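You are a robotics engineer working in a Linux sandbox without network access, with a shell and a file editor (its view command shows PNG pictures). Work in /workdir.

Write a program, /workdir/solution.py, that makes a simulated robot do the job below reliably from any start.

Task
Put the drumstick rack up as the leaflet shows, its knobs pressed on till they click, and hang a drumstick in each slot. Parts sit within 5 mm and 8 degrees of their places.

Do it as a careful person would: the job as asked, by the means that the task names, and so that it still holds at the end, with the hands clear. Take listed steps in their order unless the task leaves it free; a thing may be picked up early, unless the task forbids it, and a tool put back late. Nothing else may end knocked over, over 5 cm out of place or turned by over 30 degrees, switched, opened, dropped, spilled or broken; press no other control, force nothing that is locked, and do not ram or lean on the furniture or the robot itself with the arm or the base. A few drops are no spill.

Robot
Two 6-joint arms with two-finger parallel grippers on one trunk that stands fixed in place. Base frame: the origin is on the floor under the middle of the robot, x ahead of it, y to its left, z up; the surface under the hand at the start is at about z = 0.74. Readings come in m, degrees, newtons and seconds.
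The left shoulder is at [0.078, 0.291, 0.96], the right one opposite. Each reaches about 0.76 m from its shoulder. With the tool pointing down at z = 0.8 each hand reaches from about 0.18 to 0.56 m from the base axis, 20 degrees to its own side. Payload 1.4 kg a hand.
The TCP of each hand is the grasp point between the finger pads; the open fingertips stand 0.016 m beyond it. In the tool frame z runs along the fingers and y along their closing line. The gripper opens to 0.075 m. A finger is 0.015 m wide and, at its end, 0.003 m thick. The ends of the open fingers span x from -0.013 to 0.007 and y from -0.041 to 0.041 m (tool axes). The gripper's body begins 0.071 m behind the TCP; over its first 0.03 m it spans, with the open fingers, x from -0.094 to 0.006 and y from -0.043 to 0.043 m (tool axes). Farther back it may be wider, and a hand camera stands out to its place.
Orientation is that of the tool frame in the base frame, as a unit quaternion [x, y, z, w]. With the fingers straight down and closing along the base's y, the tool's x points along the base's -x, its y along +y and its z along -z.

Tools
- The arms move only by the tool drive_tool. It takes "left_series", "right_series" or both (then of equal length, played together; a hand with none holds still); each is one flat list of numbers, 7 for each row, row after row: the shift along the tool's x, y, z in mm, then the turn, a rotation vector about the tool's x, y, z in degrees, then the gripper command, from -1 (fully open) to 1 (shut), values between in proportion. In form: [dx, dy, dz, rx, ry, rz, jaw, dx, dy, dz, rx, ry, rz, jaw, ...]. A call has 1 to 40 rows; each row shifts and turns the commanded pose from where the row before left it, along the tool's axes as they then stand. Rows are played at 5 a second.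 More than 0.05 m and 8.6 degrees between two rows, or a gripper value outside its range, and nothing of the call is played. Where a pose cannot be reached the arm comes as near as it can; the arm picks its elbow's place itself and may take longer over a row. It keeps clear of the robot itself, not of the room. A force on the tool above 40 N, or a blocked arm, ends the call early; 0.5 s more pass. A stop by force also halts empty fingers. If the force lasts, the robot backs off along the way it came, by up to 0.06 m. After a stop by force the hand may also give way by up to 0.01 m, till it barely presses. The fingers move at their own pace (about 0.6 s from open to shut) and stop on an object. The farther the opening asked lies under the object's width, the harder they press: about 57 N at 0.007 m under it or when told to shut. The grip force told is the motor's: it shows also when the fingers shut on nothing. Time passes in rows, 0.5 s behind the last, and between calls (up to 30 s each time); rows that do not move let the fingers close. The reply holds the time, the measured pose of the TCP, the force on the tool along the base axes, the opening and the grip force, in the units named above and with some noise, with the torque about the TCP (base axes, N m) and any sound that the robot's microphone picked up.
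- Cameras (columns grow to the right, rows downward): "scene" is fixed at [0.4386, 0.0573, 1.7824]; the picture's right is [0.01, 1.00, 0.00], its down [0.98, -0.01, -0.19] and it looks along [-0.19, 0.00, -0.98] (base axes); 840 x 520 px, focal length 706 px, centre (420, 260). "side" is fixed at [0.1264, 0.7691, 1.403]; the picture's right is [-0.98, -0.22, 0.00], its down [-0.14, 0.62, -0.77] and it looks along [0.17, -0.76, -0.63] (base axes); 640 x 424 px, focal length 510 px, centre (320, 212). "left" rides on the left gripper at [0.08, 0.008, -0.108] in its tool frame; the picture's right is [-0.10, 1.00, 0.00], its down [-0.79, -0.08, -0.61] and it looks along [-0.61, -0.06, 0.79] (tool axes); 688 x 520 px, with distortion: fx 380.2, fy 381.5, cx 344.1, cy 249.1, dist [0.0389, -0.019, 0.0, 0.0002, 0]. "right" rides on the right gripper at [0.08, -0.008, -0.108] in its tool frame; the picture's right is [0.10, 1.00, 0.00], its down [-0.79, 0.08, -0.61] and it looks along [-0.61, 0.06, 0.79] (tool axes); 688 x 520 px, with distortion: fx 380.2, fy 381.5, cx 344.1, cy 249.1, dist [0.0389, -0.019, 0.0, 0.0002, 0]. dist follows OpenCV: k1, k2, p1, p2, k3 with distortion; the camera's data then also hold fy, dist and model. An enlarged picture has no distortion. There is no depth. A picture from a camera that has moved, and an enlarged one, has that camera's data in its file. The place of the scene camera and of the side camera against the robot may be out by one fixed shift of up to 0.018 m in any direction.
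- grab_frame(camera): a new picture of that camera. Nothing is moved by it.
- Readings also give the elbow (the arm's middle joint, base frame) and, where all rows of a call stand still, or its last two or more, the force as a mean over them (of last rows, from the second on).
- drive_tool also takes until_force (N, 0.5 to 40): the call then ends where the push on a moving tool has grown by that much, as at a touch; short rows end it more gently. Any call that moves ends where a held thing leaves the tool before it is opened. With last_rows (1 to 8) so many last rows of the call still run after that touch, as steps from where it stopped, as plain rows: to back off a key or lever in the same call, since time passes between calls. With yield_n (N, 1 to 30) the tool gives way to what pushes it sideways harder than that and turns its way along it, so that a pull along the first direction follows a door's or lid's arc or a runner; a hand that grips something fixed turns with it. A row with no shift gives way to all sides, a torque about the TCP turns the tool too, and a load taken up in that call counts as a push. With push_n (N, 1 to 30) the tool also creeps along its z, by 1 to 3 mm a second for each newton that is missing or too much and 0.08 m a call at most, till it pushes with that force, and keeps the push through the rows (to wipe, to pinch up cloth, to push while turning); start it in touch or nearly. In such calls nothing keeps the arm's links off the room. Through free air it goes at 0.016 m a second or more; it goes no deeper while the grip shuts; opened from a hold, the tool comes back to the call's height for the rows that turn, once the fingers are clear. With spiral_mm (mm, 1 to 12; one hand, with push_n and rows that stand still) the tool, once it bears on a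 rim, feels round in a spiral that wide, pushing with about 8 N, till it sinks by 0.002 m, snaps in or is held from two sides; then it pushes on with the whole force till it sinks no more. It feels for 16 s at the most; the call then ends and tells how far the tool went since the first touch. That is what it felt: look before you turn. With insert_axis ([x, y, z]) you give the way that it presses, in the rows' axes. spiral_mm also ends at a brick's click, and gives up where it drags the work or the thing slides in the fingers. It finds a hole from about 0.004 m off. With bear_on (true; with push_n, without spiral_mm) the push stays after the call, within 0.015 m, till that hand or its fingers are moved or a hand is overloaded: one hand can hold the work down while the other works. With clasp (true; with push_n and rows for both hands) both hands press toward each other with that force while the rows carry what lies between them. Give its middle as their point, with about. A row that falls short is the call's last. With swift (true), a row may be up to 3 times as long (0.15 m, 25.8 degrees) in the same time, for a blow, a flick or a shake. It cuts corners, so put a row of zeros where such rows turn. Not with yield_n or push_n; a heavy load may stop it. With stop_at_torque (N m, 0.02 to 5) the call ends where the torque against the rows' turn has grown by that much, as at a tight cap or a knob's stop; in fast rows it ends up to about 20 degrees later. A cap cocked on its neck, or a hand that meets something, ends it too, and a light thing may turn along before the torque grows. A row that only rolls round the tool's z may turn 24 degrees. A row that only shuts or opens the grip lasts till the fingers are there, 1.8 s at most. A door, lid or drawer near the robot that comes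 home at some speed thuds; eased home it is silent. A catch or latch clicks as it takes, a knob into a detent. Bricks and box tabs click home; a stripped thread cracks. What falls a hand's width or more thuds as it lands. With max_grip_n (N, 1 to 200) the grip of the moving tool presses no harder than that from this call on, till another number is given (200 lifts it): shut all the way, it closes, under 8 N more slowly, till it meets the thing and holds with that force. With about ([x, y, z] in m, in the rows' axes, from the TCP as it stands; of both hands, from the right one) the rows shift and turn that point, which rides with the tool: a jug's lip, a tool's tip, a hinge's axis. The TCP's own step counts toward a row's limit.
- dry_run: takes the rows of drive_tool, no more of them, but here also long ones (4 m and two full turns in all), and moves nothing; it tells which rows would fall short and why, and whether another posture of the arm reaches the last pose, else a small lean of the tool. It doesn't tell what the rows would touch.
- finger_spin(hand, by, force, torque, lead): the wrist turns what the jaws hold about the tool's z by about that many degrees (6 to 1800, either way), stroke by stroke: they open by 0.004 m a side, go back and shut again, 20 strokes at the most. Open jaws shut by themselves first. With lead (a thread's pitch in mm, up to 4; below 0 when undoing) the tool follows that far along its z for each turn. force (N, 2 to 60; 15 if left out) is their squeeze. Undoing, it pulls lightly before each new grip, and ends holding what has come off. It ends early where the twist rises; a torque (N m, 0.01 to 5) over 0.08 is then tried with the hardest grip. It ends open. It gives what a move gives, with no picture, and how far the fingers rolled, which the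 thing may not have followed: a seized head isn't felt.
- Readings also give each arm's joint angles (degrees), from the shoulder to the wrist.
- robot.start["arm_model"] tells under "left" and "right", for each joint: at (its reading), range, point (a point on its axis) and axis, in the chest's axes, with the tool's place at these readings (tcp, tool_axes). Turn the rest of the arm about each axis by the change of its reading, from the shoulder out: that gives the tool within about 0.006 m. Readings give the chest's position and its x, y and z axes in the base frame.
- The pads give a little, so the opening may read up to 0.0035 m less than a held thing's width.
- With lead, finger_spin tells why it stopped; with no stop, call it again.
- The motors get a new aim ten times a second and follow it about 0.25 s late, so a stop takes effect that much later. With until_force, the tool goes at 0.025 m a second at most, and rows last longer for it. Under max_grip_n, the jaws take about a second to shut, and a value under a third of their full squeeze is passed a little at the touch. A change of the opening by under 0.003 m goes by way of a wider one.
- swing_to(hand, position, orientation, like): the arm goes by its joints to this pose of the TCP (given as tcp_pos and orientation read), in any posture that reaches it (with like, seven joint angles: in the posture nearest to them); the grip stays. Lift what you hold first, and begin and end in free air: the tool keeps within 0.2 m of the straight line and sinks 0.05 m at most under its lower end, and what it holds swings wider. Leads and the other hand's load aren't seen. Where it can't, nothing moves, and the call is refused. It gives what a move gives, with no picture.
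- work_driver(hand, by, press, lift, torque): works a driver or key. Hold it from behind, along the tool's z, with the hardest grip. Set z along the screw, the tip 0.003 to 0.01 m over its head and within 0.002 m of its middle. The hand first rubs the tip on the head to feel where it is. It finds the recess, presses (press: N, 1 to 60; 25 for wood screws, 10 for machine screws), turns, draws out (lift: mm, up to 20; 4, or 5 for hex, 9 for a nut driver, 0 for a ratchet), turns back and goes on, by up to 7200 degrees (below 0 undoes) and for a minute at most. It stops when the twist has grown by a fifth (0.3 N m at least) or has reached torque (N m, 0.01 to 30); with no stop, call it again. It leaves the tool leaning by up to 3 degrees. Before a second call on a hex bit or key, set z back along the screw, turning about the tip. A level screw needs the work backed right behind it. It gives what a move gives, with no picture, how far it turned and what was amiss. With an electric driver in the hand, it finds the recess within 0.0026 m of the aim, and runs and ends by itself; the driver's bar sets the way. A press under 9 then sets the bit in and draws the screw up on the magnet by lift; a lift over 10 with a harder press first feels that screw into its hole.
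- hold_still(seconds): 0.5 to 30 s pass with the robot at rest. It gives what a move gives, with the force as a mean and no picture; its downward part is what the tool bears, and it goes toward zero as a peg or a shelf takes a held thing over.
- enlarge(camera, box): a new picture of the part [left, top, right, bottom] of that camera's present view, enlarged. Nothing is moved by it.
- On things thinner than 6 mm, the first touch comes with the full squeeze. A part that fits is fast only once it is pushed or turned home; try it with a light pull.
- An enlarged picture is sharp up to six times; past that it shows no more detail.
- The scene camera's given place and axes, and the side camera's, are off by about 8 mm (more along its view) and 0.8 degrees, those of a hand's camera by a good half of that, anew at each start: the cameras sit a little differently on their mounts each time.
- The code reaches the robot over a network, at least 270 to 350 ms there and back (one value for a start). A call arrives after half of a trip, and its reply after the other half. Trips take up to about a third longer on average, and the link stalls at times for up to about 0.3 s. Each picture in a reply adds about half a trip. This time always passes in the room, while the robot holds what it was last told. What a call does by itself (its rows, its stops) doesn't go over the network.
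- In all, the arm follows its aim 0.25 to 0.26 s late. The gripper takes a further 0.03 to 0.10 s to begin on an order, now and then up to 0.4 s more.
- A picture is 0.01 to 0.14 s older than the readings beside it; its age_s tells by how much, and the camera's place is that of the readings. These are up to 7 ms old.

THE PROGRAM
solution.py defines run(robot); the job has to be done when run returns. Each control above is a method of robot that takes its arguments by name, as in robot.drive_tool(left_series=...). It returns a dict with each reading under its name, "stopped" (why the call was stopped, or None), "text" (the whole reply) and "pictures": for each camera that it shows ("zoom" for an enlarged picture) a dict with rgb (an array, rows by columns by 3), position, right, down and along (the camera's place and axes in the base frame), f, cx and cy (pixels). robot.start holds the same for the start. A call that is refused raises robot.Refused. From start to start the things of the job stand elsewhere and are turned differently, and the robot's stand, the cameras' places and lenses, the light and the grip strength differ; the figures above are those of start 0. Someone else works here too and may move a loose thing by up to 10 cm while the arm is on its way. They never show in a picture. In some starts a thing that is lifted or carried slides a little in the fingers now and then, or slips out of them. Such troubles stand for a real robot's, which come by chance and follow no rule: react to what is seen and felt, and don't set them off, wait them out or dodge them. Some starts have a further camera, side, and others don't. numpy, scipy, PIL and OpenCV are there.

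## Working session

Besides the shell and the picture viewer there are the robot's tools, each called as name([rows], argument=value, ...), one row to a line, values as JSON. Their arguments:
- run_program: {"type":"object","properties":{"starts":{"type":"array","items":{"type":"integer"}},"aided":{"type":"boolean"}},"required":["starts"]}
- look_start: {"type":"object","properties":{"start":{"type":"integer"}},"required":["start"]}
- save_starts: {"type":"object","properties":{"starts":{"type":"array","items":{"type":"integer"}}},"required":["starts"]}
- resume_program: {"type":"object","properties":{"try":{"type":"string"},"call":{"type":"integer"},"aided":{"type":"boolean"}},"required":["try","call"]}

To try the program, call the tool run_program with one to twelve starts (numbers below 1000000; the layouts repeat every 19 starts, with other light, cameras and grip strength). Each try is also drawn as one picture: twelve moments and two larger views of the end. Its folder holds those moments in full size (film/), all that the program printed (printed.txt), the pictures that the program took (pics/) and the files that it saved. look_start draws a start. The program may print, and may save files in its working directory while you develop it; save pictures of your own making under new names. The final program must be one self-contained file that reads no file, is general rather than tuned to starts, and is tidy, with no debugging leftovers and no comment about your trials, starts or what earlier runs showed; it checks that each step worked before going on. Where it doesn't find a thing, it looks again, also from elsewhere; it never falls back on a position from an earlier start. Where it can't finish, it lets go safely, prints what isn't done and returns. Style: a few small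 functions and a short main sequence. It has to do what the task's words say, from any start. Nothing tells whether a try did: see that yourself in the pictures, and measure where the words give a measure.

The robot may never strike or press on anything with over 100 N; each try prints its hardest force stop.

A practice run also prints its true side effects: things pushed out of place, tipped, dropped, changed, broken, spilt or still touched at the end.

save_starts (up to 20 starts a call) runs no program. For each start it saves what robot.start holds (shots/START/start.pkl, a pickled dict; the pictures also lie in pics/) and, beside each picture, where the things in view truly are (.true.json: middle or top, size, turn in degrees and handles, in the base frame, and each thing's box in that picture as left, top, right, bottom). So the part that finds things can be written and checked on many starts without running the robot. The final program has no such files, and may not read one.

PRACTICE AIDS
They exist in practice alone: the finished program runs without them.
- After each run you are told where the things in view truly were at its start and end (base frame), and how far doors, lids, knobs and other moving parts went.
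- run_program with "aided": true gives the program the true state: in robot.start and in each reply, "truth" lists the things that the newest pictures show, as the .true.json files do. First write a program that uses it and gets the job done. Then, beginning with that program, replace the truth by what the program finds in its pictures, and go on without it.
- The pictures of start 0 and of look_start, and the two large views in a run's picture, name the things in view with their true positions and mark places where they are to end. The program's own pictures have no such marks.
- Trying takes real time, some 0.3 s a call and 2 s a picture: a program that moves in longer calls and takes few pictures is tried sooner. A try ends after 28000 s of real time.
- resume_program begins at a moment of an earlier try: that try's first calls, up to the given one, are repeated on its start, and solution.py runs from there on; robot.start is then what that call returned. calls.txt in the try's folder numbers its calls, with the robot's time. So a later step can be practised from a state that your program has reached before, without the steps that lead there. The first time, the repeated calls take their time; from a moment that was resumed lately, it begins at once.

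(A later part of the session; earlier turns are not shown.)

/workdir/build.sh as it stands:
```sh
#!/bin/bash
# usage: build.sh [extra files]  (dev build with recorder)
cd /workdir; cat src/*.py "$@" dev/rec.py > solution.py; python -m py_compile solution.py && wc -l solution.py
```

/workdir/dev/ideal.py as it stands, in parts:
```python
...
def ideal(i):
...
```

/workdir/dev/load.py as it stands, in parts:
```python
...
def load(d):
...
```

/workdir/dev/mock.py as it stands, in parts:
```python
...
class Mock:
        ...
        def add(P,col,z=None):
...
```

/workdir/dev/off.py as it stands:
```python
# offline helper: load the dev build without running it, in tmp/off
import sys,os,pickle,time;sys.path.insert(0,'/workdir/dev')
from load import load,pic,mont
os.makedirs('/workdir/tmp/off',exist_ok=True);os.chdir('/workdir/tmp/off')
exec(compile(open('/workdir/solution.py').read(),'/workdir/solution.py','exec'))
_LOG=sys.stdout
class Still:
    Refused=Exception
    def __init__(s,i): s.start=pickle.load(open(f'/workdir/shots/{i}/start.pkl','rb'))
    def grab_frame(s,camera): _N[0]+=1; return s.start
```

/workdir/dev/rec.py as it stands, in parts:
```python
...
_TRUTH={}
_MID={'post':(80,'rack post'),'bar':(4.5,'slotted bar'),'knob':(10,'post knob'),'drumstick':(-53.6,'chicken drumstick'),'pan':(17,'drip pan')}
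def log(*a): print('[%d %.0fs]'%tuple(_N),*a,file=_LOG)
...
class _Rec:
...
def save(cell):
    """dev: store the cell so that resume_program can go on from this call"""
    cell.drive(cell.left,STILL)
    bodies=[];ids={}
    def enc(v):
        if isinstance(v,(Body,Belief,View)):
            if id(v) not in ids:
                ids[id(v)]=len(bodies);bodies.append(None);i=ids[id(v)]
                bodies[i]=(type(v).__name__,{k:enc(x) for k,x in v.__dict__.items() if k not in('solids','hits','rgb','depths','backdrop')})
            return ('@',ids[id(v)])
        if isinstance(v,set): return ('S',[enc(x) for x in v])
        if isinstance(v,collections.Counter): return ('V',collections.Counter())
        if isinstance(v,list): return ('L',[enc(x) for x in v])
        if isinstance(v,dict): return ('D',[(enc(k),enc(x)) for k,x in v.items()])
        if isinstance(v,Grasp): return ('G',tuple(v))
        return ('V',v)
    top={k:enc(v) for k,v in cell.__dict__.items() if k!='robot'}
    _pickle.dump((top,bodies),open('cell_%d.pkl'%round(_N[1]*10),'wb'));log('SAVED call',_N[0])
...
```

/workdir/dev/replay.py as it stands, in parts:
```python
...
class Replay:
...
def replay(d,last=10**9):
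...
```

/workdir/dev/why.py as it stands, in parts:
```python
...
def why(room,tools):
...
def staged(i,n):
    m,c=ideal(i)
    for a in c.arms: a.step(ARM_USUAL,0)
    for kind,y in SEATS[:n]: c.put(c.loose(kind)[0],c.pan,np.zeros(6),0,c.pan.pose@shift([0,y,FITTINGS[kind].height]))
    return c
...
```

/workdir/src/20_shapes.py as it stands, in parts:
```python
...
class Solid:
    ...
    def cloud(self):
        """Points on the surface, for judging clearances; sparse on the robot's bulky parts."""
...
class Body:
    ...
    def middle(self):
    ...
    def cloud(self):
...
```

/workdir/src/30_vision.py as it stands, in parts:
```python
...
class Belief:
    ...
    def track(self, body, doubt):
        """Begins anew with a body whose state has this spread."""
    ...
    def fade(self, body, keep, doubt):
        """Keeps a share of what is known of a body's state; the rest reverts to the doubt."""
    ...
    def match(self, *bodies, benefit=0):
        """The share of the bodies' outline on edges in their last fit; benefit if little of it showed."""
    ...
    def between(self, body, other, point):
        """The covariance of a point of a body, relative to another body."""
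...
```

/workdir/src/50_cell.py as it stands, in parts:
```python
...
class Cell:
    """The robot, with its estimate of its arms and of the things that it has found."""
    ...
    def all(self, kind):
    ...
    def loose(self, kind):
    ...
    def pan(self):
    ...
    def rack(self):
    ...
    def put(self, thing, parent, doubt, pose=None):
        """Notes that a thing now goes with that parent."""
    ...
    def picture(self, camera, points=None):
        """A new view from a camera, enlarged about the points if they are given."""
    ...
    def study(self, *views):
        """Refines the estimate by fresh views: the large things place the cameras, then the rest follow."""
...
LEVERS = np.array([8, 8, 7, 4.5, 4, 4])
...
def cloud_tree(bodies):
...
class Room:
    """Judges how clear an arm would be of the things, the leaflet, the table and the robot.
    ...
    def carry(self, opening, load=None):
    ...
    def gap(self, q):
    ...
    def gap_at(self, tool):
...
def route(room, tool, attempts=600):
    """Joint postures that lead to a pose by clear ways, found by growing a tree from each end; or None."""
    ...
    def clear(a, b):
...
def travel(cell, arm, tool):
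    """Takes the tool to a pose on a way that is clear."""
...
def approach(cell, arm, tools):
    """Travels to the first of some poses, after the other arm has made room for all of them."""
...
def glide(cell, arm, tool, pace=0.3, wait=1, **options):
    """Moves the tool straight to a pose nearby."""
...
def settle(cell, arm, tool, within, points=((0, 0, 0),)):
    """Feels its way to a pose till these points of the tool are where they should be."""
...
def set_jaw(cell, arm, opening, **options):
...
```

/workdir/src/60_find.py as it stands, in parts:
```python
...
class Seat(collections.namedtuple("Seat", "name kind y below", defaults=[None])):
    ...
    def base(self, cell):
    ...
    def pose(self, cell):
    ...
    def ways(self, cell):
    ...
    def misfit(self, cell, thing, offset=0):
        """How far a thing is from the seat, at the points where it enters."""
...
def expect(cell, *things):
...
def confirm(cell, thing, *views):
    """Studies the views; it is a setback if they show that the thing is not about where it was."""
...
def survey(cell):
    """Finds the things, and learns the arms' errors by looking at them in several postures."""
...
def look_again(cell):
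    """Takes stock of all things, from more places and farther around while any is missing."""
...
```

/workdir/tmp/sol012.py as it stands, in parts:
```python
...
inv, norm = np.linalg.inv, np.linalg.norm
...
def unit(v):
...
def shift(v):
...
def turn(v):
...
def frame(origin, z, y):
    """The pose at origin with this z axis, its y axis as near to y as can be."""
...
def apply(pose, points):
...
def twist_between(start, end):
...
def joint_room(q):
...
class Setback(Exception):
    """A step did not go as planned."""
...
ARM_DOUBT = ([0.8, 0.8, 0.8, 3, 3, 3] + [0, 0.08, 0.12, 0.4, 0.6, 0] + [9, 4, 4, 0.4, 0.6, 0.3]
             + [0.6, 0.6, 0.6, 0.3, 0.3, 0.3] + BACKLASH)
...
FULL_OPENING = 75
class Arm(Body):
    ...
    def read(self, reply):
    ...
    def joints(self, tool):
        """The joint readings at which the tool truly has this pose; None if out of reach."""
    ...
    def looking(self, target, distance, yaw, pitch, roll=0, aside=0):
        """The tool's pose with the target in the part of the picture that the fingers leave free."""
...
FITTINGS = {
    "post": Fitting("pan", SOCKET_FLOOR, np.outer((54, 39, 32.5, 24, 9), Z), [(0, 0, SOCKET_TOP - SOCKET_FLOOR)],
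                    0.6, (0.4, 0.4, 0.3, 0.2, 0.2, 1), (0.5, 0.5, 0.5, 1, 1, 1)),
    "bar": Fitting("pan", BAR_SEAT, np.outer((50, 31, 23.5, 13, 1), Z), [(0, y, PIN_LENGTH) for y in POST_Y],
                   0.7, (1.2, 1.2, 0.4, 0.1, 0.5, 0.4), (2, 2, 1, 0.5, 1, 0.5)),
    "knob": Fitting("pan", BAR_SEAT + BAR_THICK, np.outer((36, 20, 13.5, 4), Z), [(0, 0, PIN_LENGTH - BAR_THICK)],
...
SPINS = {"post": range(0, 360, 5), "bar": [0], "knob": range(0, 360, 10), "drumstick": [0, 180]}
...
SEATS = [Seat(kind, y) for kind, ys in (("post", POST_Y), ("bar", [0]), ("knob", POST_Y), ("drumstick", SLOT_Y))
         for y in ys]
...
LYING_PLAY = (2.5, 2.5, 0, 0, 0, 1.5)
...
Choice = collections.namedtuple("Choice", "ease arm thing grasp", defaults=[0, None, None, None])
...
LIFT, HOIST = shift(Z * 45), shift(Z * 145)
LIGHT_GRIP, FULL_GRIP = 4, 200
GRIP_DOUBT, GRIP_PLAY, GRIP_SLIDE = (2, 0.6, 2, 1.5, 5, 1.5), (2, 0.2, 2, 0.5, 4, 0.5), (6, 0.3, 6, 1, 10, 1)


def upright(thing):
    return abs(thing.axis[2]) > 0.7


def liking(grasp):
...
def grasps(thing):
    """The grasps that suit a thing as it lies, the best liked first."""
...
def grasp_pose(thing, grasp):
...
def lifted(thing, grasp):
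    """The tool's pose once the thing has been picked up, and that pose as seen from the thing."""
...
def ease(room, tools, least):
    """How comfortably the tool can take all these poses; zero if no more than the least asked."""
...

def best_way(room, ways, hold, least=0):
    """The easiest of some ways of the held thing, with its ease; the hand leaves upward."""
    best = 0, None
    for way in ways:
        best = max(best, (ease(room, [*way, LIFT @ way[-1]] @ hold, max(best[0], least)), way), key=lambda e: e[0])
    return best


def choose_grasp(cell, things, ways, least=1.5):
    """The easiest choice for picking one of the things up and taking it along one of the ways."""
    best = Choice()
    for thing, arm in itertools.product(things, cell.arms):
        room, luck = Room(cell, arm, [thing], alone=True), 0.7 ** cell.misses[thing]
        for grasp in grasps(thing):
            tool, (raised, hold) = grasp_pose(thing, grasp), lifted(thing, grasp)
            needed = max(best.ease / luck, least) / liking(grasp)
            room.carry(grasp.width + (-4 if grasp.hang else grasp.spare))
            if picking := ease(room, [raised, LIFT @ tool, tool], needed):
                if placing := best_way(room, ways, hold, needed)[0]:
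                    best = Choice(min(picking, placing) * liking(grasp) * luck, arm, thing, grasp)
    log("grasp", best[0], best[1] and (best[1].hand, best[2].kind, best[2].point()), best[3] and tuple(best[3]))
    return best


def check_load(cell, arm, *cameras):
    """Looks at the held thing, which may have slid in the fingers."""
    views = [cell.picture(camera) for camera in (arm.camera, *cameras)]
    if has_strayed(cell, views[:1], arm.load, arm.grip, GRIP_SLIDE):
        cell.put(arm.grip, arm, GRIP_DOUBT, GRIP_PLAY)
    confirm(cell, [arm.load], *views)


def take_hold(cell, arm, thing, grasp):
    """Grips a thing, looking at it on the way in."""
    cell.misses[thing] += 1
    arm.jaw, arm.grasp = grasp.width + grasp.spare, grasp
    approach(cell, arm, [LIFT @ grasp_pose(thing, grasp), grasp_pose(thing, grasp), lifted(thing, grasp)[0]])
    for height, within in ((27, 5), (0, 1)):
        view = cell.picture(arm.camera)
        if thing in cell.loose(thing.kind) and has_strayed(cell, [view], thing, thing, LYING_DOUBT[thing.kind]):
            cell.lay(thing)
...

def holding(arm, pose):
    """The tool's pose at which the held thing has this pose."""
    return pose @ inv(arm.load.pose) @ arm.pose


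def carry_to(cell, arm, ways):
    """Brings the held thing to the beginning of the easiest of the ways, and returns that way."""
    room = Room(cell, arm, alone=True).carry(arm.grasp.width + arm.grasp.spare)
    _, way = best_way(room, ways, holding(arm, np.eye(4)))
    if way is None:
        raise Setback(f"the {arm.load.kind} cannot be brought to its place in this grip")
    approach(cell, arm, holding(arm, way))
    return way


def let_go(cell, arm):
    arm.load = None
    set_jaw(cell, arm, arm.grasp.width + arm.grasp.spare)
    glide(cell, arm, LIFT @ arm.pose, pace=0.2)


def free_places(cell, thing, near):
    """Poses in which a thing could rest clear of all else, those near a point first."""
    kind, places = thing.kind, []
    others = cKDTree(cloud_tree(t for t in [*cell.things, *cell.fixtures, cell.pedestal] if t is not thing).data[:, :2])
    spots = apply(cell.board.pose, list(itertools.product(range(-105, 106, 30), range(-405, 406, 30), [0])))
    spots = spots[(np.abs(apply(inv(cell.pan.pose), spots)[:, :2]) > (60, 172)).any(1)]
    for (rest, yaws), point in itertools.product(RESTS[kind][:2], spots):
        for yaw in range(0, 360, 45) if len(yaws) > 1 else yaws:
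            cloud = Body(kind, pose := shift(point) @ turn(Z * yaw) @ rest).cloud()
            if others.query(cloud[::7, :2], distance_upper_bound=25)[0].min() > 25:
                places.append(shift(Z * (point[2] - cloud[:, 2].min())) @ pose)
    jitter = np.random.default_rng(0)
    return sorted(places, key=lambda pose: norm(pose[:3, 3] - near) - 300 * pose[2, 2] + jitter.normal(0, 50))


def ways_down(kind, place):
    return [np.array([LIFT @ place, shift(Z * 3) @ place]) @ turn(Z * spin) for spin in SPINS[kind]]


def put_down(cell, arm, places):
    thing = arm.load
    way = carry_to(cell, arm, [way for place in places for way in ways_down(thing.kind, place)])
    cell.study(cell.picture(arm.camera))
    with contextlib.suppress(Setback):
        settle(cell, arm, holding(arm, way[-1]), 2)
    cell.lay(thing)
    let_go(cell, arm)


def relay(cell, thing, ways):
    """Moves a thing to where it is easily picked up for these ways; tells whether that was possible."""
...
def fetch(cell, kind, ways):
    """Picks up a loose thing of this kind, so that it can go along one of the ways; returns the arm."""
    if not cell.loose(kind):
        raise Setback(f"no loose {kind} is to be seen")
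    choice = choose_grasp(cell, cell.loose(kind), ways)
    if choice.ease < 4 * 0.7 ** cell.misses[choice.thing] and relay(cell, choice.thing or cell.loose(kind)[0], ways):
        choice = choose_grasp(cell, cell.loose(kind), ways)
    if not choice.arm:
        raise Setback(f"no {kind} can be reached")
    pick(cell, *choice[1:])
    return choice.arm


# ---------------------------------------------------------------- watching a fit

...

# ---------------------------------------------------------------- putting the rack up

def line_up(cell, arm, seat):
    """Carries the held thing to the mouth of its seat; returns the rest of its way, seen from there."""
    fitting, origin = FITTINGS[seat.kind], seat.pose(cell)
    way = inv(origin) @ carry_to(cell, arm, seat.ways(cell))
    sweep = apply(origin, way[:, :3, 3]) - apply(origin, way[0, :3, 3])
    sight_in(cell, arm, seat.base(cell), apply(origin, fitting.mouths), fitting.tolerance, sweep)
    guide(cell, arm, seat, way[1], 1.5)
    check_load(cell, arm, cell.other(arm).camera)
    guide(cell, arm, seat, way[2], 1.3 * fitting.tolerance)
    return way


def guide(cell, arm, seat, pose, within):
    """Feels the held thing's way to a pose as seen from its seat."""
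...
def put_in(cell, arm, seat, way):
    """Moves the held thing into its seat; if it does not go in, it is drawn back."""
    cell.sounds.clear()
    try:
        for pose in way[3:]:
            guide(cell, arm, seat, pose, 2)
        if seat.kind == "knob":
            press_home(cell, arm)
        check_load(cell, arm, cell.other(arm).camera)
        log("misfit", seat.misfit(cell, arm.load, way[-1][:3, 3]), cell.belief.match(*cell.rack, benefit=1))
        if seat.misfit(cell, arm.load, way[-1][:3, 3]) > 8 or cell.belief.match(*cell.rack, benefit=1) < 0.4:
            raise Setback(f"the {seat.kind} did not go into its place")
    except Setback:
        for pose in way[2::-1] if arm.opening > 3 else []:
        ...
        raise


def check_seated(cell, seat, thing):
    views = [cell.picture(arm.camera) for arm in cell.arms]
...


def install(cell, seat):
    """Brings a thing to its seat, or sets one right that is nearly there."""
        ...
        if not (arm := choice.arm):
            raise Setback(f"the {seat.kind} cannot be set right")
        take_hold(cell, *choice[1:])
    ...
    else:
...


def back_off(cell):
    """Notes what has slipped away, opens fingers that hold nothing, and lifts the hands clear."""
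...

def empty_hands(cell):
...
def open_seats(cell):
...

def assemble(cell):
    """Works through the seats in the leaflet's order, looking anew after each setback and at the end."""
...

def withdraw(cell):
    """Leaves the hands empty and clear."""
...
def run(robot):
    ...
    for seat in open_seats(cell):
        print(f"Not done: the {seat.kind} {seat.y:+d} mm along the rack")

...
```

```bash
cd /workdir; cat > src/65_watch.py <<'E'
# ---------------------------------------------------------------- looking closely

def watch(cell, arm, target, doubt, weights, sweep):
    """Takes a hand's camera to where a look at the target will shrink this doubt the most, if it can.

    It keeps out of the way of the other arm, which is going to shift by the offsets in sweep.
    """
    room, other = Room(cell, arm).carry(FULL_OPENING), cell.other(arm)
    room.other = cKDTree(np.vstack([room.other.data + offset for offset in sweep]))
    screens = cloud_tree([other, *other.links, cell.pedestal, *cell.loads])
    options = []
    for view in itertools.product((200, 260, 340, 430), range(-135, 136, 15), range(5, 70, 15), [0], (-0.5, 0, 0.5)):
        tool = arm.looking(target, *view)
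        if (q := arm.joints(tool)) is not None and joint_room(q) > 3:
            sight = apply(tool, arm.camera.state[:3, 3]) - target
            left = inv(inv(doubt) + (np.eye(3) - np.outer(unit(sight), unit(sight))) * (1000 / norm(sight)) ** 2)
            options.append((np.sqrt(np.diag(left) @ weights) + norm((q - arm.q) * LEVERS) / 8000, q, tool, sight))
    usable = (tool for _, q, tool, sight in sorted(options, key=lambda option: option[0])
              if (screens.query(np.linspace(target, target + sight, 50))[0] > np.linspace(4, 25, 50)).all()
              and room.gap(q) > 18)
    for tool in itertools.islice(usable, 0, 60, 3):
        if route(room, tool, 150):
            arm.jaw = FULL_OPENING
            log("watch", arm.hand, "from", apply(tool, arm.camera.state[:3, 3]) - target)
            travel(cell, arm, tool)
            return True
    return False


def sight_in(cell, arm, thing, base, targets, tolerances, sweep=(0,)):
    """Looks from several sides till the thing's place at these points of the base is known that well."""
    weights = 1 / np.square(tolerances)
    for _ in range(3):
        doubts = [(point, cell.belief.between(thing, base, point)) for point in targets]
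        point, doubt = max(doubts, key=lambda entry: np.diag(entry[1]) @ weights)
        log("doubt", thing.kind, np.sqrt(np.diag(doubt)))
        if np.diag(doubt) @ weights < 1 or not watch(cell, arm, point, doubt, weights / weights.max(), sweep):
            break
        around = point + 10 * Z + 40 * np.r_[np.eye(3), -np.eye(3)]
        confirm(cell, thing, cell.picture(arm.camera), cell.picture(arm.camera, around))
        expect(cell, *cell.rack)


E
cat > tmp/e.py <<'E'
import sys;sys.path.insert(0,'dev');from sub import sub
sub('70',('GRIP_DOUBT, GRIP_PLAY','def upright'),'''# How far off its way a thing may lean, and how it is tilted when it is put down.
LEANS = {"drumstick": (0, 7, -7, 14, -14)}
LANDINGS = {"drumstick": shift(-Z * 90) @ turn(-Y * 35) @ shift(Z * 90)}


''',
('def best_way(','def holding('),'''def best_way(room, ways, hold, least=0):
    """The easiest of some ways of the held thing, with its ease; the fingers open level and leave upward."""
    best = 0, None
    for way in (way for way in ways if abs(way[-1, 2] @ hold[:, 1]) < 0.3):
        best = max(best, (ease(room, [*way, LIFT @ way[-1]] @ hold, max(best[0], least)), way), key=lambda e: e[0])
    return best


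def choose_grasp(cell, things, ways, least=1.5):
    """The easiest choice for picking one of the things up and taking it along one of the ways."""
    best = Choice()
    for thing, arm in itertools.product(things, cell.arms):
        room, missed = Room(cell, arm, [thing], alone=True), cell.missed(thing)
        for grasp in grasps(thing):
            tool, (raised, hold) = grasp_pose(thing, grasp), lifted(thing, grasp)
            luck = np.prod([0.5 if (old.yaw, old.depth) == (grasp.yaw, grasp.depth) else 0.8 for old in missed])
            needed = max(best.ease / luck, least) / liking(grasp)
            room.carry(grasp.width + (-4 if grasp.hang else grasp.spare))
            if picking := ease(room, [raised, LIFT @ tool, tool], needed):
                if placing := best_way(room, ways, hold, needed)[0]:
                    best = Choice(min(picking, placing) * liking(grasp) * luck, arm, thing, grasp)
    log("grasp", best[0], best[1] and (best[1].hand, best[2].kind, best[2].point()), best[3] and tuple(best[3]))
    return best


def check_load(cell, arm, *cameras):
    """Looks at the held thing, which may have slid in the fingers."""
    confirm(cell, arm.load, *(cell.picture(camera) for camera in (arm.camera, *cameras)))


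def take_hold(cell, arm, thing, grasp):
    """Grips a thing, looking at it on the way in."""
    cell.misses.append((thing.middle(), grasp))
    arm.jaw, arm.grasp = grasp.width + grasp.spare, grasp
    approach(cell, arm, [LIFT @ grasp_pose(thing, grasp), grasp_pose(thing, grasp), lifted(thing, grasp)[0]])
    for height, within in ((27, 5), (0, 1)):
        confirm(cell, thing, cell.picture(arm.camera))
        if Room(cell, arm, [thing]).gap_at(grasp_pose(thing, grasp)) < -4:
            raise Setback(f"the {thing.kind} has got out of the hand's reach")
        settle(cell, arm, shift(Z * height) @ grasp_pose(thing, grasp), within)
    log("at grasp", twist_between(arm.pose, grasp_pose(thing, grasp)), arm.force)
    set_jaw(cell, arm, 0, max_grip_n=LIGHT_GRIP if grasp.hang else FULL_GRIP)
    log("opening", arm.opening, arm.force)
    if not -5 < arm.opening - grasp.width < 2.5:
        raise Setback(f"the fingers missed the {thing.kind}")
    cell.misses.pop()
    arm.load = thing
    cell.put(arm.grip, arm, GRIP_DOUBT, arm.pose @ shift(Z * grasp.depth))
    cell.put(thing, arm.grip, np.zeros(6), arm.pose @ inv(lifted(thing, grasp)[1]))


def pick(cell, arm, thing, grasp):
    rise = inv(grasp_pose(thing, grasp)) @ lifted(thing, grasp)[0]
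    take_hold(cell, arm, thing, grasp)
    glide(cell, arm, arm.pose @ rise, pace=0.2, wait=3)
    if grasp.hang:
        set_jaw(cell, arm, 0, max_grip_n=FULL_GRIP)
    check_load(cell, arm)


''',
('def carry_to(','def let_go('),'''def way_for_load(cell, arm, ways):
    """The easiest of the ways for the thing as it is held, or None."""
    room, hold = Room(cell, arm, alone=True).carry(arm.grasp.width + arm.grasp.spare), holding(arm, np.eye(4))
    found = (best_way(room, ways @ turn(Y * lean), hold)[1] for lean in LEANS.get(arm.load.kind, [0]))
    return next((way for way in found if way is not None), None)


def carry_to(cell, arm, ways):
    """Brings the held thing to the beginning of one of the ways, and returns that way."""
    for _ in range(3):
        if (way := way_for_load(cell, arm, ways)) is None:
            raise Setback(f"the {arm.load.kind} cannot be brought to its place in this grip")
        approach(cell, arm, holding(arm, way))
        cell.belief.track(arm.grip, GRIP_DOUBT)
        before = arm.grip.state
        check_load(cell, arm)
        if norm(twist_between(before, arm.grip.state)) < 5:
            break
    return way


''',
"range(-105, 106, 30), range(-405, 406, 30)","range(-100, 101, 25), range(-375, 376, 30)",
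'''    return [np.array([LIFT @ place, shift(Z * 3) @ place]) @ turn(Z * spin) for spin in SPINS[kind]]''',
'''    way = np.array([LIFT @ place, shift(Z * 2) @ place]) @ LANDINGS.get(kind, np.eye(4))
    return [way @ turn(Z * spin) for spin in SPINS[kind]]''',
'''    cell.study(cell.picture(arm.camera))
    with contextlib''','''    with contextlib''',
'''    choice = choose_grasp(cell, cell.loose(kind), ways)
    if choice.ease < 4 * 0.7 ** cell.misses[choice.thing] and relay(cell, choice.thing or cell.loose(kind)[0], ways):''',
'''    for thing in cell.loose(kind):
        sight_in(cell, cell.left if thing.middle()[1] > 0 else cell.right, thing, cell.board, [thing.middle()], (9, 9, 1.5))
    choice = choose_grasp(cell, cell.loose(kind), ways)
    thing = choice.thing or cell.loose(kind)[0]
    if choice.ease < 4 * 0.5 ** len(cell.missed(thing)) and relay(cell, thing, ways):''')
sub('80',('# ---------------------------------------------------------------- watching a fit','# ---------------------------------------------------------------- putting the rack up'),'',
('    sight_in(cell, arm, seat.base','    return way'),'''    for pose, tolerance, within in zip(way[1:], (fitting.tolerance, 1.5), (1.5, 1.3 * fitting.tolerance)):
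        sight_in(cell, helper, arm.load, seat.base(cell), apply(origin, fitting.mouths), tolerance * np.r_[1.1, 1.1, 2], sweep)
        guide(cell, arm, seat, pose, within)
        if within == 1.5:
            check_load(cell, arm, helper.camera)
''',"    fitting, origin = FITTINGS[seat.kind], seat.pose(cell)","    fitting, origin, helper = FITTINGS[seat.kind], seat.pose(cell), cell.other(arm)")
sub('80',('    for pose, tolerance, within in','    return way'),'''    look = functools.partial(sight_in, cell, helper, arm.load, seat.base(cell), apply(origin, fitting.mouths), sweep=sweep)
    look(fitting.tolerance * np.r_[1.1, 1.1, 2])
    guide(cell, arm, seat, way[1], 1.5)
    check_load(cell, arm, helper.camera)
    look((1.5, 1.5, 3))
    guide(cell, arm, seat, way[2], 1.3 * fitting.tolerance)
''',
('        log("misfit"','    except Setback'),'''        expect(cell, *cell.rack)
        log("misfit", seat.misfit(cell, arm.load, way[-1][:3, 3]), seat.misfit(cell, arm.load), cell.belief.match(*cell.rack, benefit=1))
        if seat.misfit(cell, arm.load, way[-1][:3, 3]) > 8:
            raise Setback(f"the {seat.name} did not go into its place")
        if seat.kind == "knob" and not cell.sounds and seat.misfit(cell, arm.load) > 1.8:
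            raise Setback(f"the {seat.name} did not click")
''',
('def check_seated(','def install('),'',
('    thing = arm.load\n    seat.hold','def back_off'),'''    release(cell, arm, seat)


''',
'def install(','''def release(cell, arm, seat):
    """Lets go of the thing in its seat, and looks whether it stays there."""
    thing = arm.load
    for part in cell.rack[1:]:
        cell.belief.fade(part, 0.8, FITTINGS[part.kind].doubt)
    cell.put(thing, cell.pan, FITTINGS[seat.kind].doubt, seat.pose(cell))
    cell.fitted.add(thing)
    let_go(cell, arm)
    confirm(cell, thing, *(cell.picture(each.camera) for each in cell.arms))
    log("INSTALLED", seat.name, seat.misfit(cell, thing), twist_between(seat.pose(cell), thing.pose))


def install(''',
'f"the {seat.kind} cannot be set right"','f"the {seat.name} cannot be set right"',
('def assemble(','def withdraw'),'''def recover(cell, afresh):
    """Gets the hands clear, looks at everything anew, and puts down what cannot go on as it is held."""
    back_off(cell)
    for arm in cell.arms:
        cell.belief.fade(arm, 0.99, ARM_DOUBT)
    look_again(cell)
    for arm, seat in itertools.product((arm for arm in cell.arms if arm.load), open_seats(cell)[:1]):
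        if afresh or seat.kind != arm.load.kind or way_for_load(cell, arm, seat.ways(cell)) is None:
            empty_hands(cell)


def assemble(cell):
    """Works through the seats in the leaflet's order, looking anew after each setback and at the end."""
    setbacks, unsure = collections.Counter(), False
    while unsure or open_seats(cell):
        seat = next(iter(open_seats(cell)), None)
        try:
            if unsure:
                recover(cell, afresh=setbacks[seat] % 4 == 3)
            else:
                save(cell) #DEV
                install(cell, seat)
            unsure = not unsure and not open_seats(cell)
        except (Setback, cell.robot.Refused) as setback:
            print("Setback:", setback)
            log("SETBACK", setback)
            setbacks[seat], unsure = setbacks[seat] + 1, True
            if setbacks[seat] > 4:
                return


''',
'''print(f"Not done: the {seat.kind} {seat.y:+d} mm along the rack")''','''print(f"Not done: the {seat.name}")''')
sub('dev/rec.py',"        if isinstance(v,collections.Counter): return ('V',collections.Counter())\n","",
"if k!='robot'}","if k!='robot'};top['misses']=('V',[])")
E
python tmp/e.py; ./build.sh; cat dev/mock.py dev/ideal.py; cat tmp/plan.py
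```

```text
1681 solution.py
# kinematic mock robot with a crude renderer: python dev/mock.py LAYOUT... ; env DROP=n,n (grasp numbers that get dropped), MOVE=n
exec(open('/workdir/dev/off.py').read())
COL={'yellow':(200,170,50),'steel':(165,165,170),'red':(190,60,60),'black':(35,35,35),'bore':(40,40,40),'skin':(205,150,125),None:(45,45,48)}
class Mock:
    class Refused(Exception): pass
    def __init__(s,i):
        import json
        s.rng=np.random.default_rng(i);s.s0=pickle.load(open(f'/workdir/shots/{i%19}/start.pkl','rb'));s.t=0;s.grasps=0
        s.drop=[int(x) for x in os.environ.get('DROP','').split(',') if x]
        th={}
        for c in ('scene','side','left','right'):
            for t in json.load(open(f'/workdir/shots/{i%19}/pics/000_{c}.true.json'))['things']: th[t['name'],tuple(t['centre'])]=t
        b=np.array([t['centre'] for t in th.values() if 'board' in t['name']][0])*1000;b[2]=754
        s.things=[Body('board',shift(b)),Body('pan',shift(b+[50,-20,0])),Body('tray',shift(b+[0,290,0])),Body('bar',shift(b+[-95,-20,8]))]+[Body('post',frame(b+[-30,y,16],X,Y)) for y in(-250,-315)]
        K=[np.array(t['centre'])*1000-10*Z for t in th.values() if 'knob' in t['name']]+[b+[-100,-390,0]]
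        s.things+=[Body('knob',shift(k)) for k in K[:2]]
        s.things+=[Body('drumstick',shift(b+[x,y,0])@turn(Z*a)@RESTS['drumstick'][0][0]) for x,y,a in((-97,309,-87),(-46,271,86),(2,309,-88),(44,271,95),(98,309,-92))]
        s.arms={h:Arm(h,s.s0) for h in SIDE}
        for a in s.arms.values():
            a.step(a.state,s.rng.normal(0,.8,30)*ARM_DOUBT);a.camera.state=nudged(a.told_mount,s.rng.normal(0,1,6)*[3,3,3,.3,.3,.3])
        s.scene=Body('scene',nudged(told_pose(s.s0['pictures']['scene']),s.rng.normal(0,1,6)*[9,9,9,.5,.5,.5]))
        s.start={**s.reply(),'pictures':{c:s.shot(c) for c in('scene','left','right')}}
    def reply(s,**k):
        r={'stopped':None,'text':'','time_s':s.t}
        for h,a in s.arms.items(): r.update({h+'_tcp_pos':a.reading[:3,3]/1000,h+'_orientation':Rotation.from_matrix(a.reading[:3,:3]).as_quat(),h+'_opening':a.opening/1000,h+'_wrist_force':[0,0,0],h+'_grip_force':0})
        return {**r,**k}
    def shot(s,c,box=None):
        s.t+=1.2;p={k:v for k,v in s.s0['pictures'][c].items() if k not in('dist','fy')};H,W=p['rgb'].shape[:2]
        if c in s.arms: T=s.arms[c].reading@s.arms[c].told_mount;p.update(position=T[:3,3]/1000,down=T[:3,1],along=T[:3,2])
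        if box: k=W/(box[2]-box[0]);p.update(f=p['f']*k,cx=(p['cx']-box[0])*k,cy=(p['cy']-box[1])*k)
        v=View(p,s.arms[c].camera if c in s.arms else s.scene);im=np.full((2*H,2*W,3),205,'u1');F=[];Ci=inv(v.camera.pose)
        def add(P,col,z=None):
            L=apply(Ci,P)
            if L[:,2].max()<25: return
            if L[:,2].min()<25:
                Q=[]
                for a,b in zip(L,np.roll(L,-1,0)):
                    if a[2]>=25: Q.append(a)
                    if (a[2]>=25)!=(b[2]>=25): Q.append(a+(b-a)*(25-a[2])/(b[2]-a[2]))
                L=np.array(Q)
            F.append((z or L[:,2].mean(),np.int32(np.clip(((v.centre+v.f*L[:,:2]/L[:,2:])*2+.5),-3e4,3e4)*16),col))
        for n,b in enumerate(s.things+[Body('pedestal')]+[x for a in s.arms.values() for x in(a,*a.links)]):
            T=b.pose;eye=apply(inv(T),v.camera.point())
            for so in b.solids:
                fr=so.facing(eye)>0;flat=not so.hides and so.colour!='bore'
                for P in apply(T,so.quads[fr[1:-1]]): add(P,tuple(c*(.75 if b.kind in('pan','post') else .9) for c in COL[so.colour]),1e5-n if flat else None)
                for P in apply(T,so.a[[0,-1]][fr[[0,-1],0]]): add(P,COL[so.colour],1e5-n if flat else apply(Ci,P)[:,2].mean()-5 if so.colour=='bore' else None)
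        for z,P,col in sorted(F,key=lambda f:-f[0]): cv2.fillPoly(im,[P],col,8,4)
        p['rgb']=cv2.resize(im,(W,H),interpolation=cv2.INTER_AREA);return p
    def grab_frame(s,camera): return {'pictures':{camera:s.shot(camera)}}
    def enlarge(s,camera,box): return {'pictures':{'zoom':s.shot(camera,box)}}
    def rest(s,t):
        H={'post':4,'bar':144,'knob':153,'drumstick':159}
        for k,y in SEATS:
            p=s.things[1].point(0,y,H[k])
            if k==t.kind and norm(t.point()-p)<14: t.state=frame(p,Z,t.pose[:3,1])
    def fall(s,t):
        rests=RESTS[t.kind];p=t.middle();p[2]=754;b=s.things[0].point();t.parent=None
        for k in range(300):
            t.state=shift(p+np.r_[s.rng.normal(0,20+k/2,2),0])@turn(Z*s.rng.uniform(-180,180)*(.08 if t.kind=='bar' else 1))@rests[s.rng.integers(len(rests))][0]
            t.state=shift(Z*(754-t.cloud()[:,2].min()))@t.state
            if cloud_tree([o for o in s.things if o is not t]).query(t.cloud())[0].min()>8 and (abs(t.cloud()-b)[:,:2]<[150,440]).all(): break
        log('MOCK fell',t.kind,t.point()-b,t.axis)
    def drive_tool(s,**k):
        out={}
        for h,a in s.arms.items():
            if h+'_series' not in k: continue
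            R=np.reshape(k[h+'_series'],(-1,7));assert 0<len(R)<=40 and norm(R[:,:3],axis=1).max()<50 and norm(R[:,3:6],axis=1).max()<8.6 and abs(R[:,6]).max()<=1
            s.t+=.8+.2*len(R);o=s.arms['left' if h=='right' else 'right'];tree=cloud_tree([t for t in s.things if t is not a.load]+[o,*o.links]);worst=99
            for n,r in enumerate(R):
                a.stand(a.reading@nudged(np.eye(4),r[:6]))
                if joint_room(a.q)<-2: log('MOCK joint limit',h,a.q)
                want=37.5*(1-r[6])
                if a.load and want>a.opening: a.load.state=a.load.pose;a.load.parent=None;log('MOCK released',a.load.kind,apply(inv(s.things[1].pose),a.load.point()),a.load.axis);s.rest(a.load);a.load=None
                if not a.load:
                    for t in s.things[3:]:
                        L=apply(inv(a.pose),t.cloud());L=L[(L[:,0]<7)&(L[:,0]>-22+L[:,2])&(L[:,2]<16)&(L[:,2]>-30)&(abs(L[:,1])<a.opening/2)]
                        if len(L) and np.ptp(L[:,1])>want:
                            t.state=shift(-Y*(L[:,1].max()+L[:,1].min())/2)@inv(a.pose)@t.pose;t.parent=a;a.load=t;want=np.ptp(L[:,1])-1;s.grasps+=1;break
                    a.opening=want;a.solids=gripper_solids(round(want))
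                worst=min(worst,tree.query(a.cloud(),distance_upper_bound=20)[0].min(),a.cloud()[:,2].min()-752)
                if a.load and s.grasps in s.drop and n>6: s.fall(a.load);a.load=None;a.opening=0;a.solids=gripper_solids(0);out['stopped']='dropped';break
            if worst<2: log('MOCK near miss',h,round(worst,1))
            if a.load and a.load.kind=='knob' and 140<apply(inv(s.things[1].pose),a.load.point())[2]<154: out['heard']='snap'
        return s.reply(**out)
if __name__=='__main__':
    for i in sys.argv[1:]:
        os.system('rm -f v*.jpg');_N[:]=0,0;_LOG=open(f'log{i}.txt','w',buffering=1);m=Mock(int(i));run(m)
        print(i,'calls',_N[0],'sim s',round(m.t),[(t.kind[:4],*apply(inv(m.things[1].pose),t.point()).round().astype(int).tolist()) for t in m.things[3:]])
# a Cell that knows the mock's truth, for planning experiments
__name__='x'
exec(open('/workdir/dev/mock.py').read())
def ideal(i):
    m=Mock(i);c=Cell(m)
    for t in m.things:
        b=Body(t.kind,t.pose);c.things.append(b);c.put(b,c.level,np.array(LYING_DOUBT[t.kind])/20,LYING_PLAY if t.kind!='board' else 0)
    c.belief.track(c.level,np.zeros(6));c.scene.state=m.scene.state;c.belief.track(c.scene,[1,1,1,.1,.1,.1])
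    for a in c.arms:
        t=m.arms[a.hand];a.step(t.state,0);c.belief.track(a,np.array(ARM_DOUBT)/20);t.stand(link_poses(a.hand,a.joints(parked(a)))[-1]);a.stand(t.reading)
    c.robot=_Rec(m)
    return m,c
exec(open('/workdir/dev/ideal.py').read())
_LOG=open('/dev/null','w')
for i in map(int,sys.argv[1:]):
    m,c=ideal(i);out=[];c.fixtures=[Body(t.kind+" holder",t.pose) for t in c.all("post")+c.all("bar")]
    for s in SEATS:
        t0=time.time()
        e,arm,t,g=choose_grasp(c,c.loose(s.kind),s.ways(c))
        out.append('%s%d:%s'%(s.kind[0],s.y,'%s %.0f w%d y%d p%d h%d'%(arm.hand[0].upper(),e,g[1],*g[3:5],g[6]) if arm else 'NONE')+' %.0fs'%(time.time()-t0))
        s.hold(c,t or c.loose(s.kind)[0],s.pose(c))
    print(i,' | '.join(out))
```

```bash
cd /workdir; cat > tmp/e.py <<'E'
import sys;sys.path.insert(0,'dev');from sub import sub
sub('65',"    screens = cloud_tree([other, *other.links, cell.pedestal, *cell.loads])\n","    screens = cloud_tree(body for body in [other, *other.links, cell.pedestal, *cell.things]\n                         if norm(body.cloud() - target, axis=1).min() > 22)\n")
sub('dev/mock.py',"'steel':(165,165,170),","'steel':(165,165,170),'chrome':(165,165,170),","for k,y in SEATS:","for k,y in [(e.kind,e.y+(e.below.y if e.below else 0)) for e in SEATS]:",
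"exec(open('/workdir/dev/off.py').read())","import os;os.environ['OMP_NUM_THREADS']=os.environ['OPENBLAS_NUM_THREADS']='1'\nexec(open('/workdir/dev/off.py').read());cv2.setNumThreads(1)",
"                worst=min(worst,","""                s.light=k.get('max_grip_n',0)==4 if 'max_grip_n' in k else getattr(s,'light',0)
                if s.light and a.load and a.load.point()[2]>880: a.load.state=inv(a.pose)@frame(a.load.point(),Z,a.load.pose[:3,1])
                worst=min(worst,""")
sub('dev/ideal.py',",LYING_PLAY if t.kind!='board' else 0","")
sub('tmp/plan.py',"s.hold(c,t or c.loose(s.kind)[0],s.pose(c))","c.put(t or c.loose(s.kind)[0],c.pan,np.zeros(6),s.pose(c))")
sub('dev/why.py',"for kind,y in SEATS[:n]: c.put(c.loose(kind)[0],c.pan,np.zeros(6),0,c.pan.pose@shift([0,y,FITTINGS[kind].height]))","for s in SEATS[:n]: c.put(c.loose(s.kind)[0],c.pan,np.zeros(6),s.pose(c))")
sub('dev/off.py',"import sys,os,pickle,time;","import sys,os,pickle,time;os.environ['OMP_NUM_THREADS']=os.environ['OPENBLAS_NUM_THREADS']='1';","_LOG=sys.stdout","_LOG=sys.stdout;cv2.setNumThreads(1)")
E
python tmp/e.py; ./build.sh; cat > tmp/surv.py <<'E'
import sys;A=sys.argv[1:];__name__='x'
exec(open('/workdir/dev/replay.py').read())
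Cell.study=_study
for d in A:
    _LOG=open('/workdir/tmp/off/surv_%s.txt'%d,'w');r=Replay(d);t=time.time();c=Cell(_Rec(r));_N[0]=0;_TRUTH.clear()
    try: survey(c)
    except Done: pass
    T={(t['name'],tuple(t['centre'])) for v in _TRUTH.values() for t in v};E=[]
    for b in c.things:
        if b.kind in _MID: E.append((b.kind,min((b.point(0,0,_MID[b.kind][0])-np.array(p)*1000 for n,p in T if n==_MID[b.kind][1]),key=norm)))
    e0=dict(E)['pan'];print(d,len(c.things),'%.0fs'%(time.time()-t),'pan',e0,' '.join('%s %.1f'%(k[0],norm(e-e0)) for k,e in E),'z doubt',max(c.belief.between(b,c.board,b.middle())[2,2]**.5 for b in c.things).round(2),flush=True)
E
python tmp/surv.py 012_start0 012_start1 012_start2 012_start6 011_start4 > tmp/d1.txt 2>&1 & python tmp/surv.py 012_start12 012_start16 009_start1 009_start16 011_start2; wait; cat tmp/d1.txt
```

```text
1682 solution.py
012_start12 13 19s pan [-0.96 -0.59  1.  ] p 0.0 b 0.7 p 2.5 p 4.6 k 4.1 k 3.0 d 1.3 d 1.8 d 0.5 d 0.7 d 1.3 z doubt 3.0
012_start16 13 20s pan [-0.63  0.08  0.61] p 0.0 b 0.5 p 0.9 p 1.3 k 0.7 k 1.8 d 0.3 d 0.9 d 1.2 d 0.7 d 0.5 z doubt 1.05
009_start1 12 17s pan [-2.59  0.29  0.08] p 0.0 b 1.2 p 1.4 p 4.8 k 1.8 k 1.9 d 1.4 d 0.9 d 1.1 d 1.4 z doubt 3.18
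009_start16 13 20s pan [-0.66 -0.01  0.48] p 0.0 b 0.6 p 1.5 p 1.8 k 1.2 k 0.5 d 0.5 d 0.9 d 0.9 d 0.6 d 1.0 z doubt 0.99
011_start2 13 20s pan [-0.08  0.24  1.12] p 0.0 b 0.4 p 1.4 p 1.0 k 1.1 k 1.3 d 1.0 d 1.2 d 1.1 d 0.8 d 1.0 z doubt 1.17
012_start0 7 20s pan [-0.85 -0.55 -0.54] p 0.0 b 0.8 p 1.5 p 3.7 k 2.2 z doubt 2.92
012_start1 7 13s pan [-3.61 -1.6  -4.38] p 0.0 b 1.2 p 4.1 p 2.2 k 2.2 k 2.4 z doubt 1.6
012_start2 13 18s pan [-0.12  0.14  0.91] p 0.0 b 0.5 p 1.3 p 0.6 k 1.1 k 0.9 d 1.0 d 1.1 d 1.1 d 0.7 d 1.4 z doubt 1.15
012_start6 13 17s pan [-7.94 -3.85  8.08] p 0.0 b 1.7 p 2.0 p 2.8 k 2.7 k 3.0 d 2.8 d 2.3 d 2.4 d 2.0 d 3.4 z doubt 1.2
011_start4 13 21s pan [-0.69  1.17  1.04] p 0.0 b 0.4 p 3.1 p 1.4 k 2.1 k 0.4 d 0.4 d 0.9 d 0.5 d 3.6 d 1.3 z doubt 1.48
```

```bash
cd /workdir; ls; wc -l src/*.py dev/*.py; ls runs | tail -20
```

```text
__pycache__
build.sh
dev
pics
runs
shots
solution.py
src
start0
tmp
   131 src/10_geom.py
   148 src/20_shapes.py
   306 src/30_vision.py
    86 src/40_arm.py
   259 src/50_cell.py
   232 src/60_find.py
    44 src/65_watch.py
   218 src/70_handle.py
   161 src/80_build.py
    37 dev/bench.py
    22 dev/ds.py
    12 dev/ideal.py
    33 dev/kin.py
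    51 dev/load.py
    92 dev/mock.py
    10 dev/off.py
    97 dev/rec.py
    36 dev/replay.py
    49 dev/shapefit.py
     9 dev/sub.py
    25 dev/why.py
  2058 total
007_start5
007_start8
008_start0
008_start16
009_start1
009_start12
009_start16
009_start4
010_start0
010_start4
011_start0
011_start12
011_start2
011_start4
012_start0
012_start1
012_start12
012_start16
012_start2
012_start6
```

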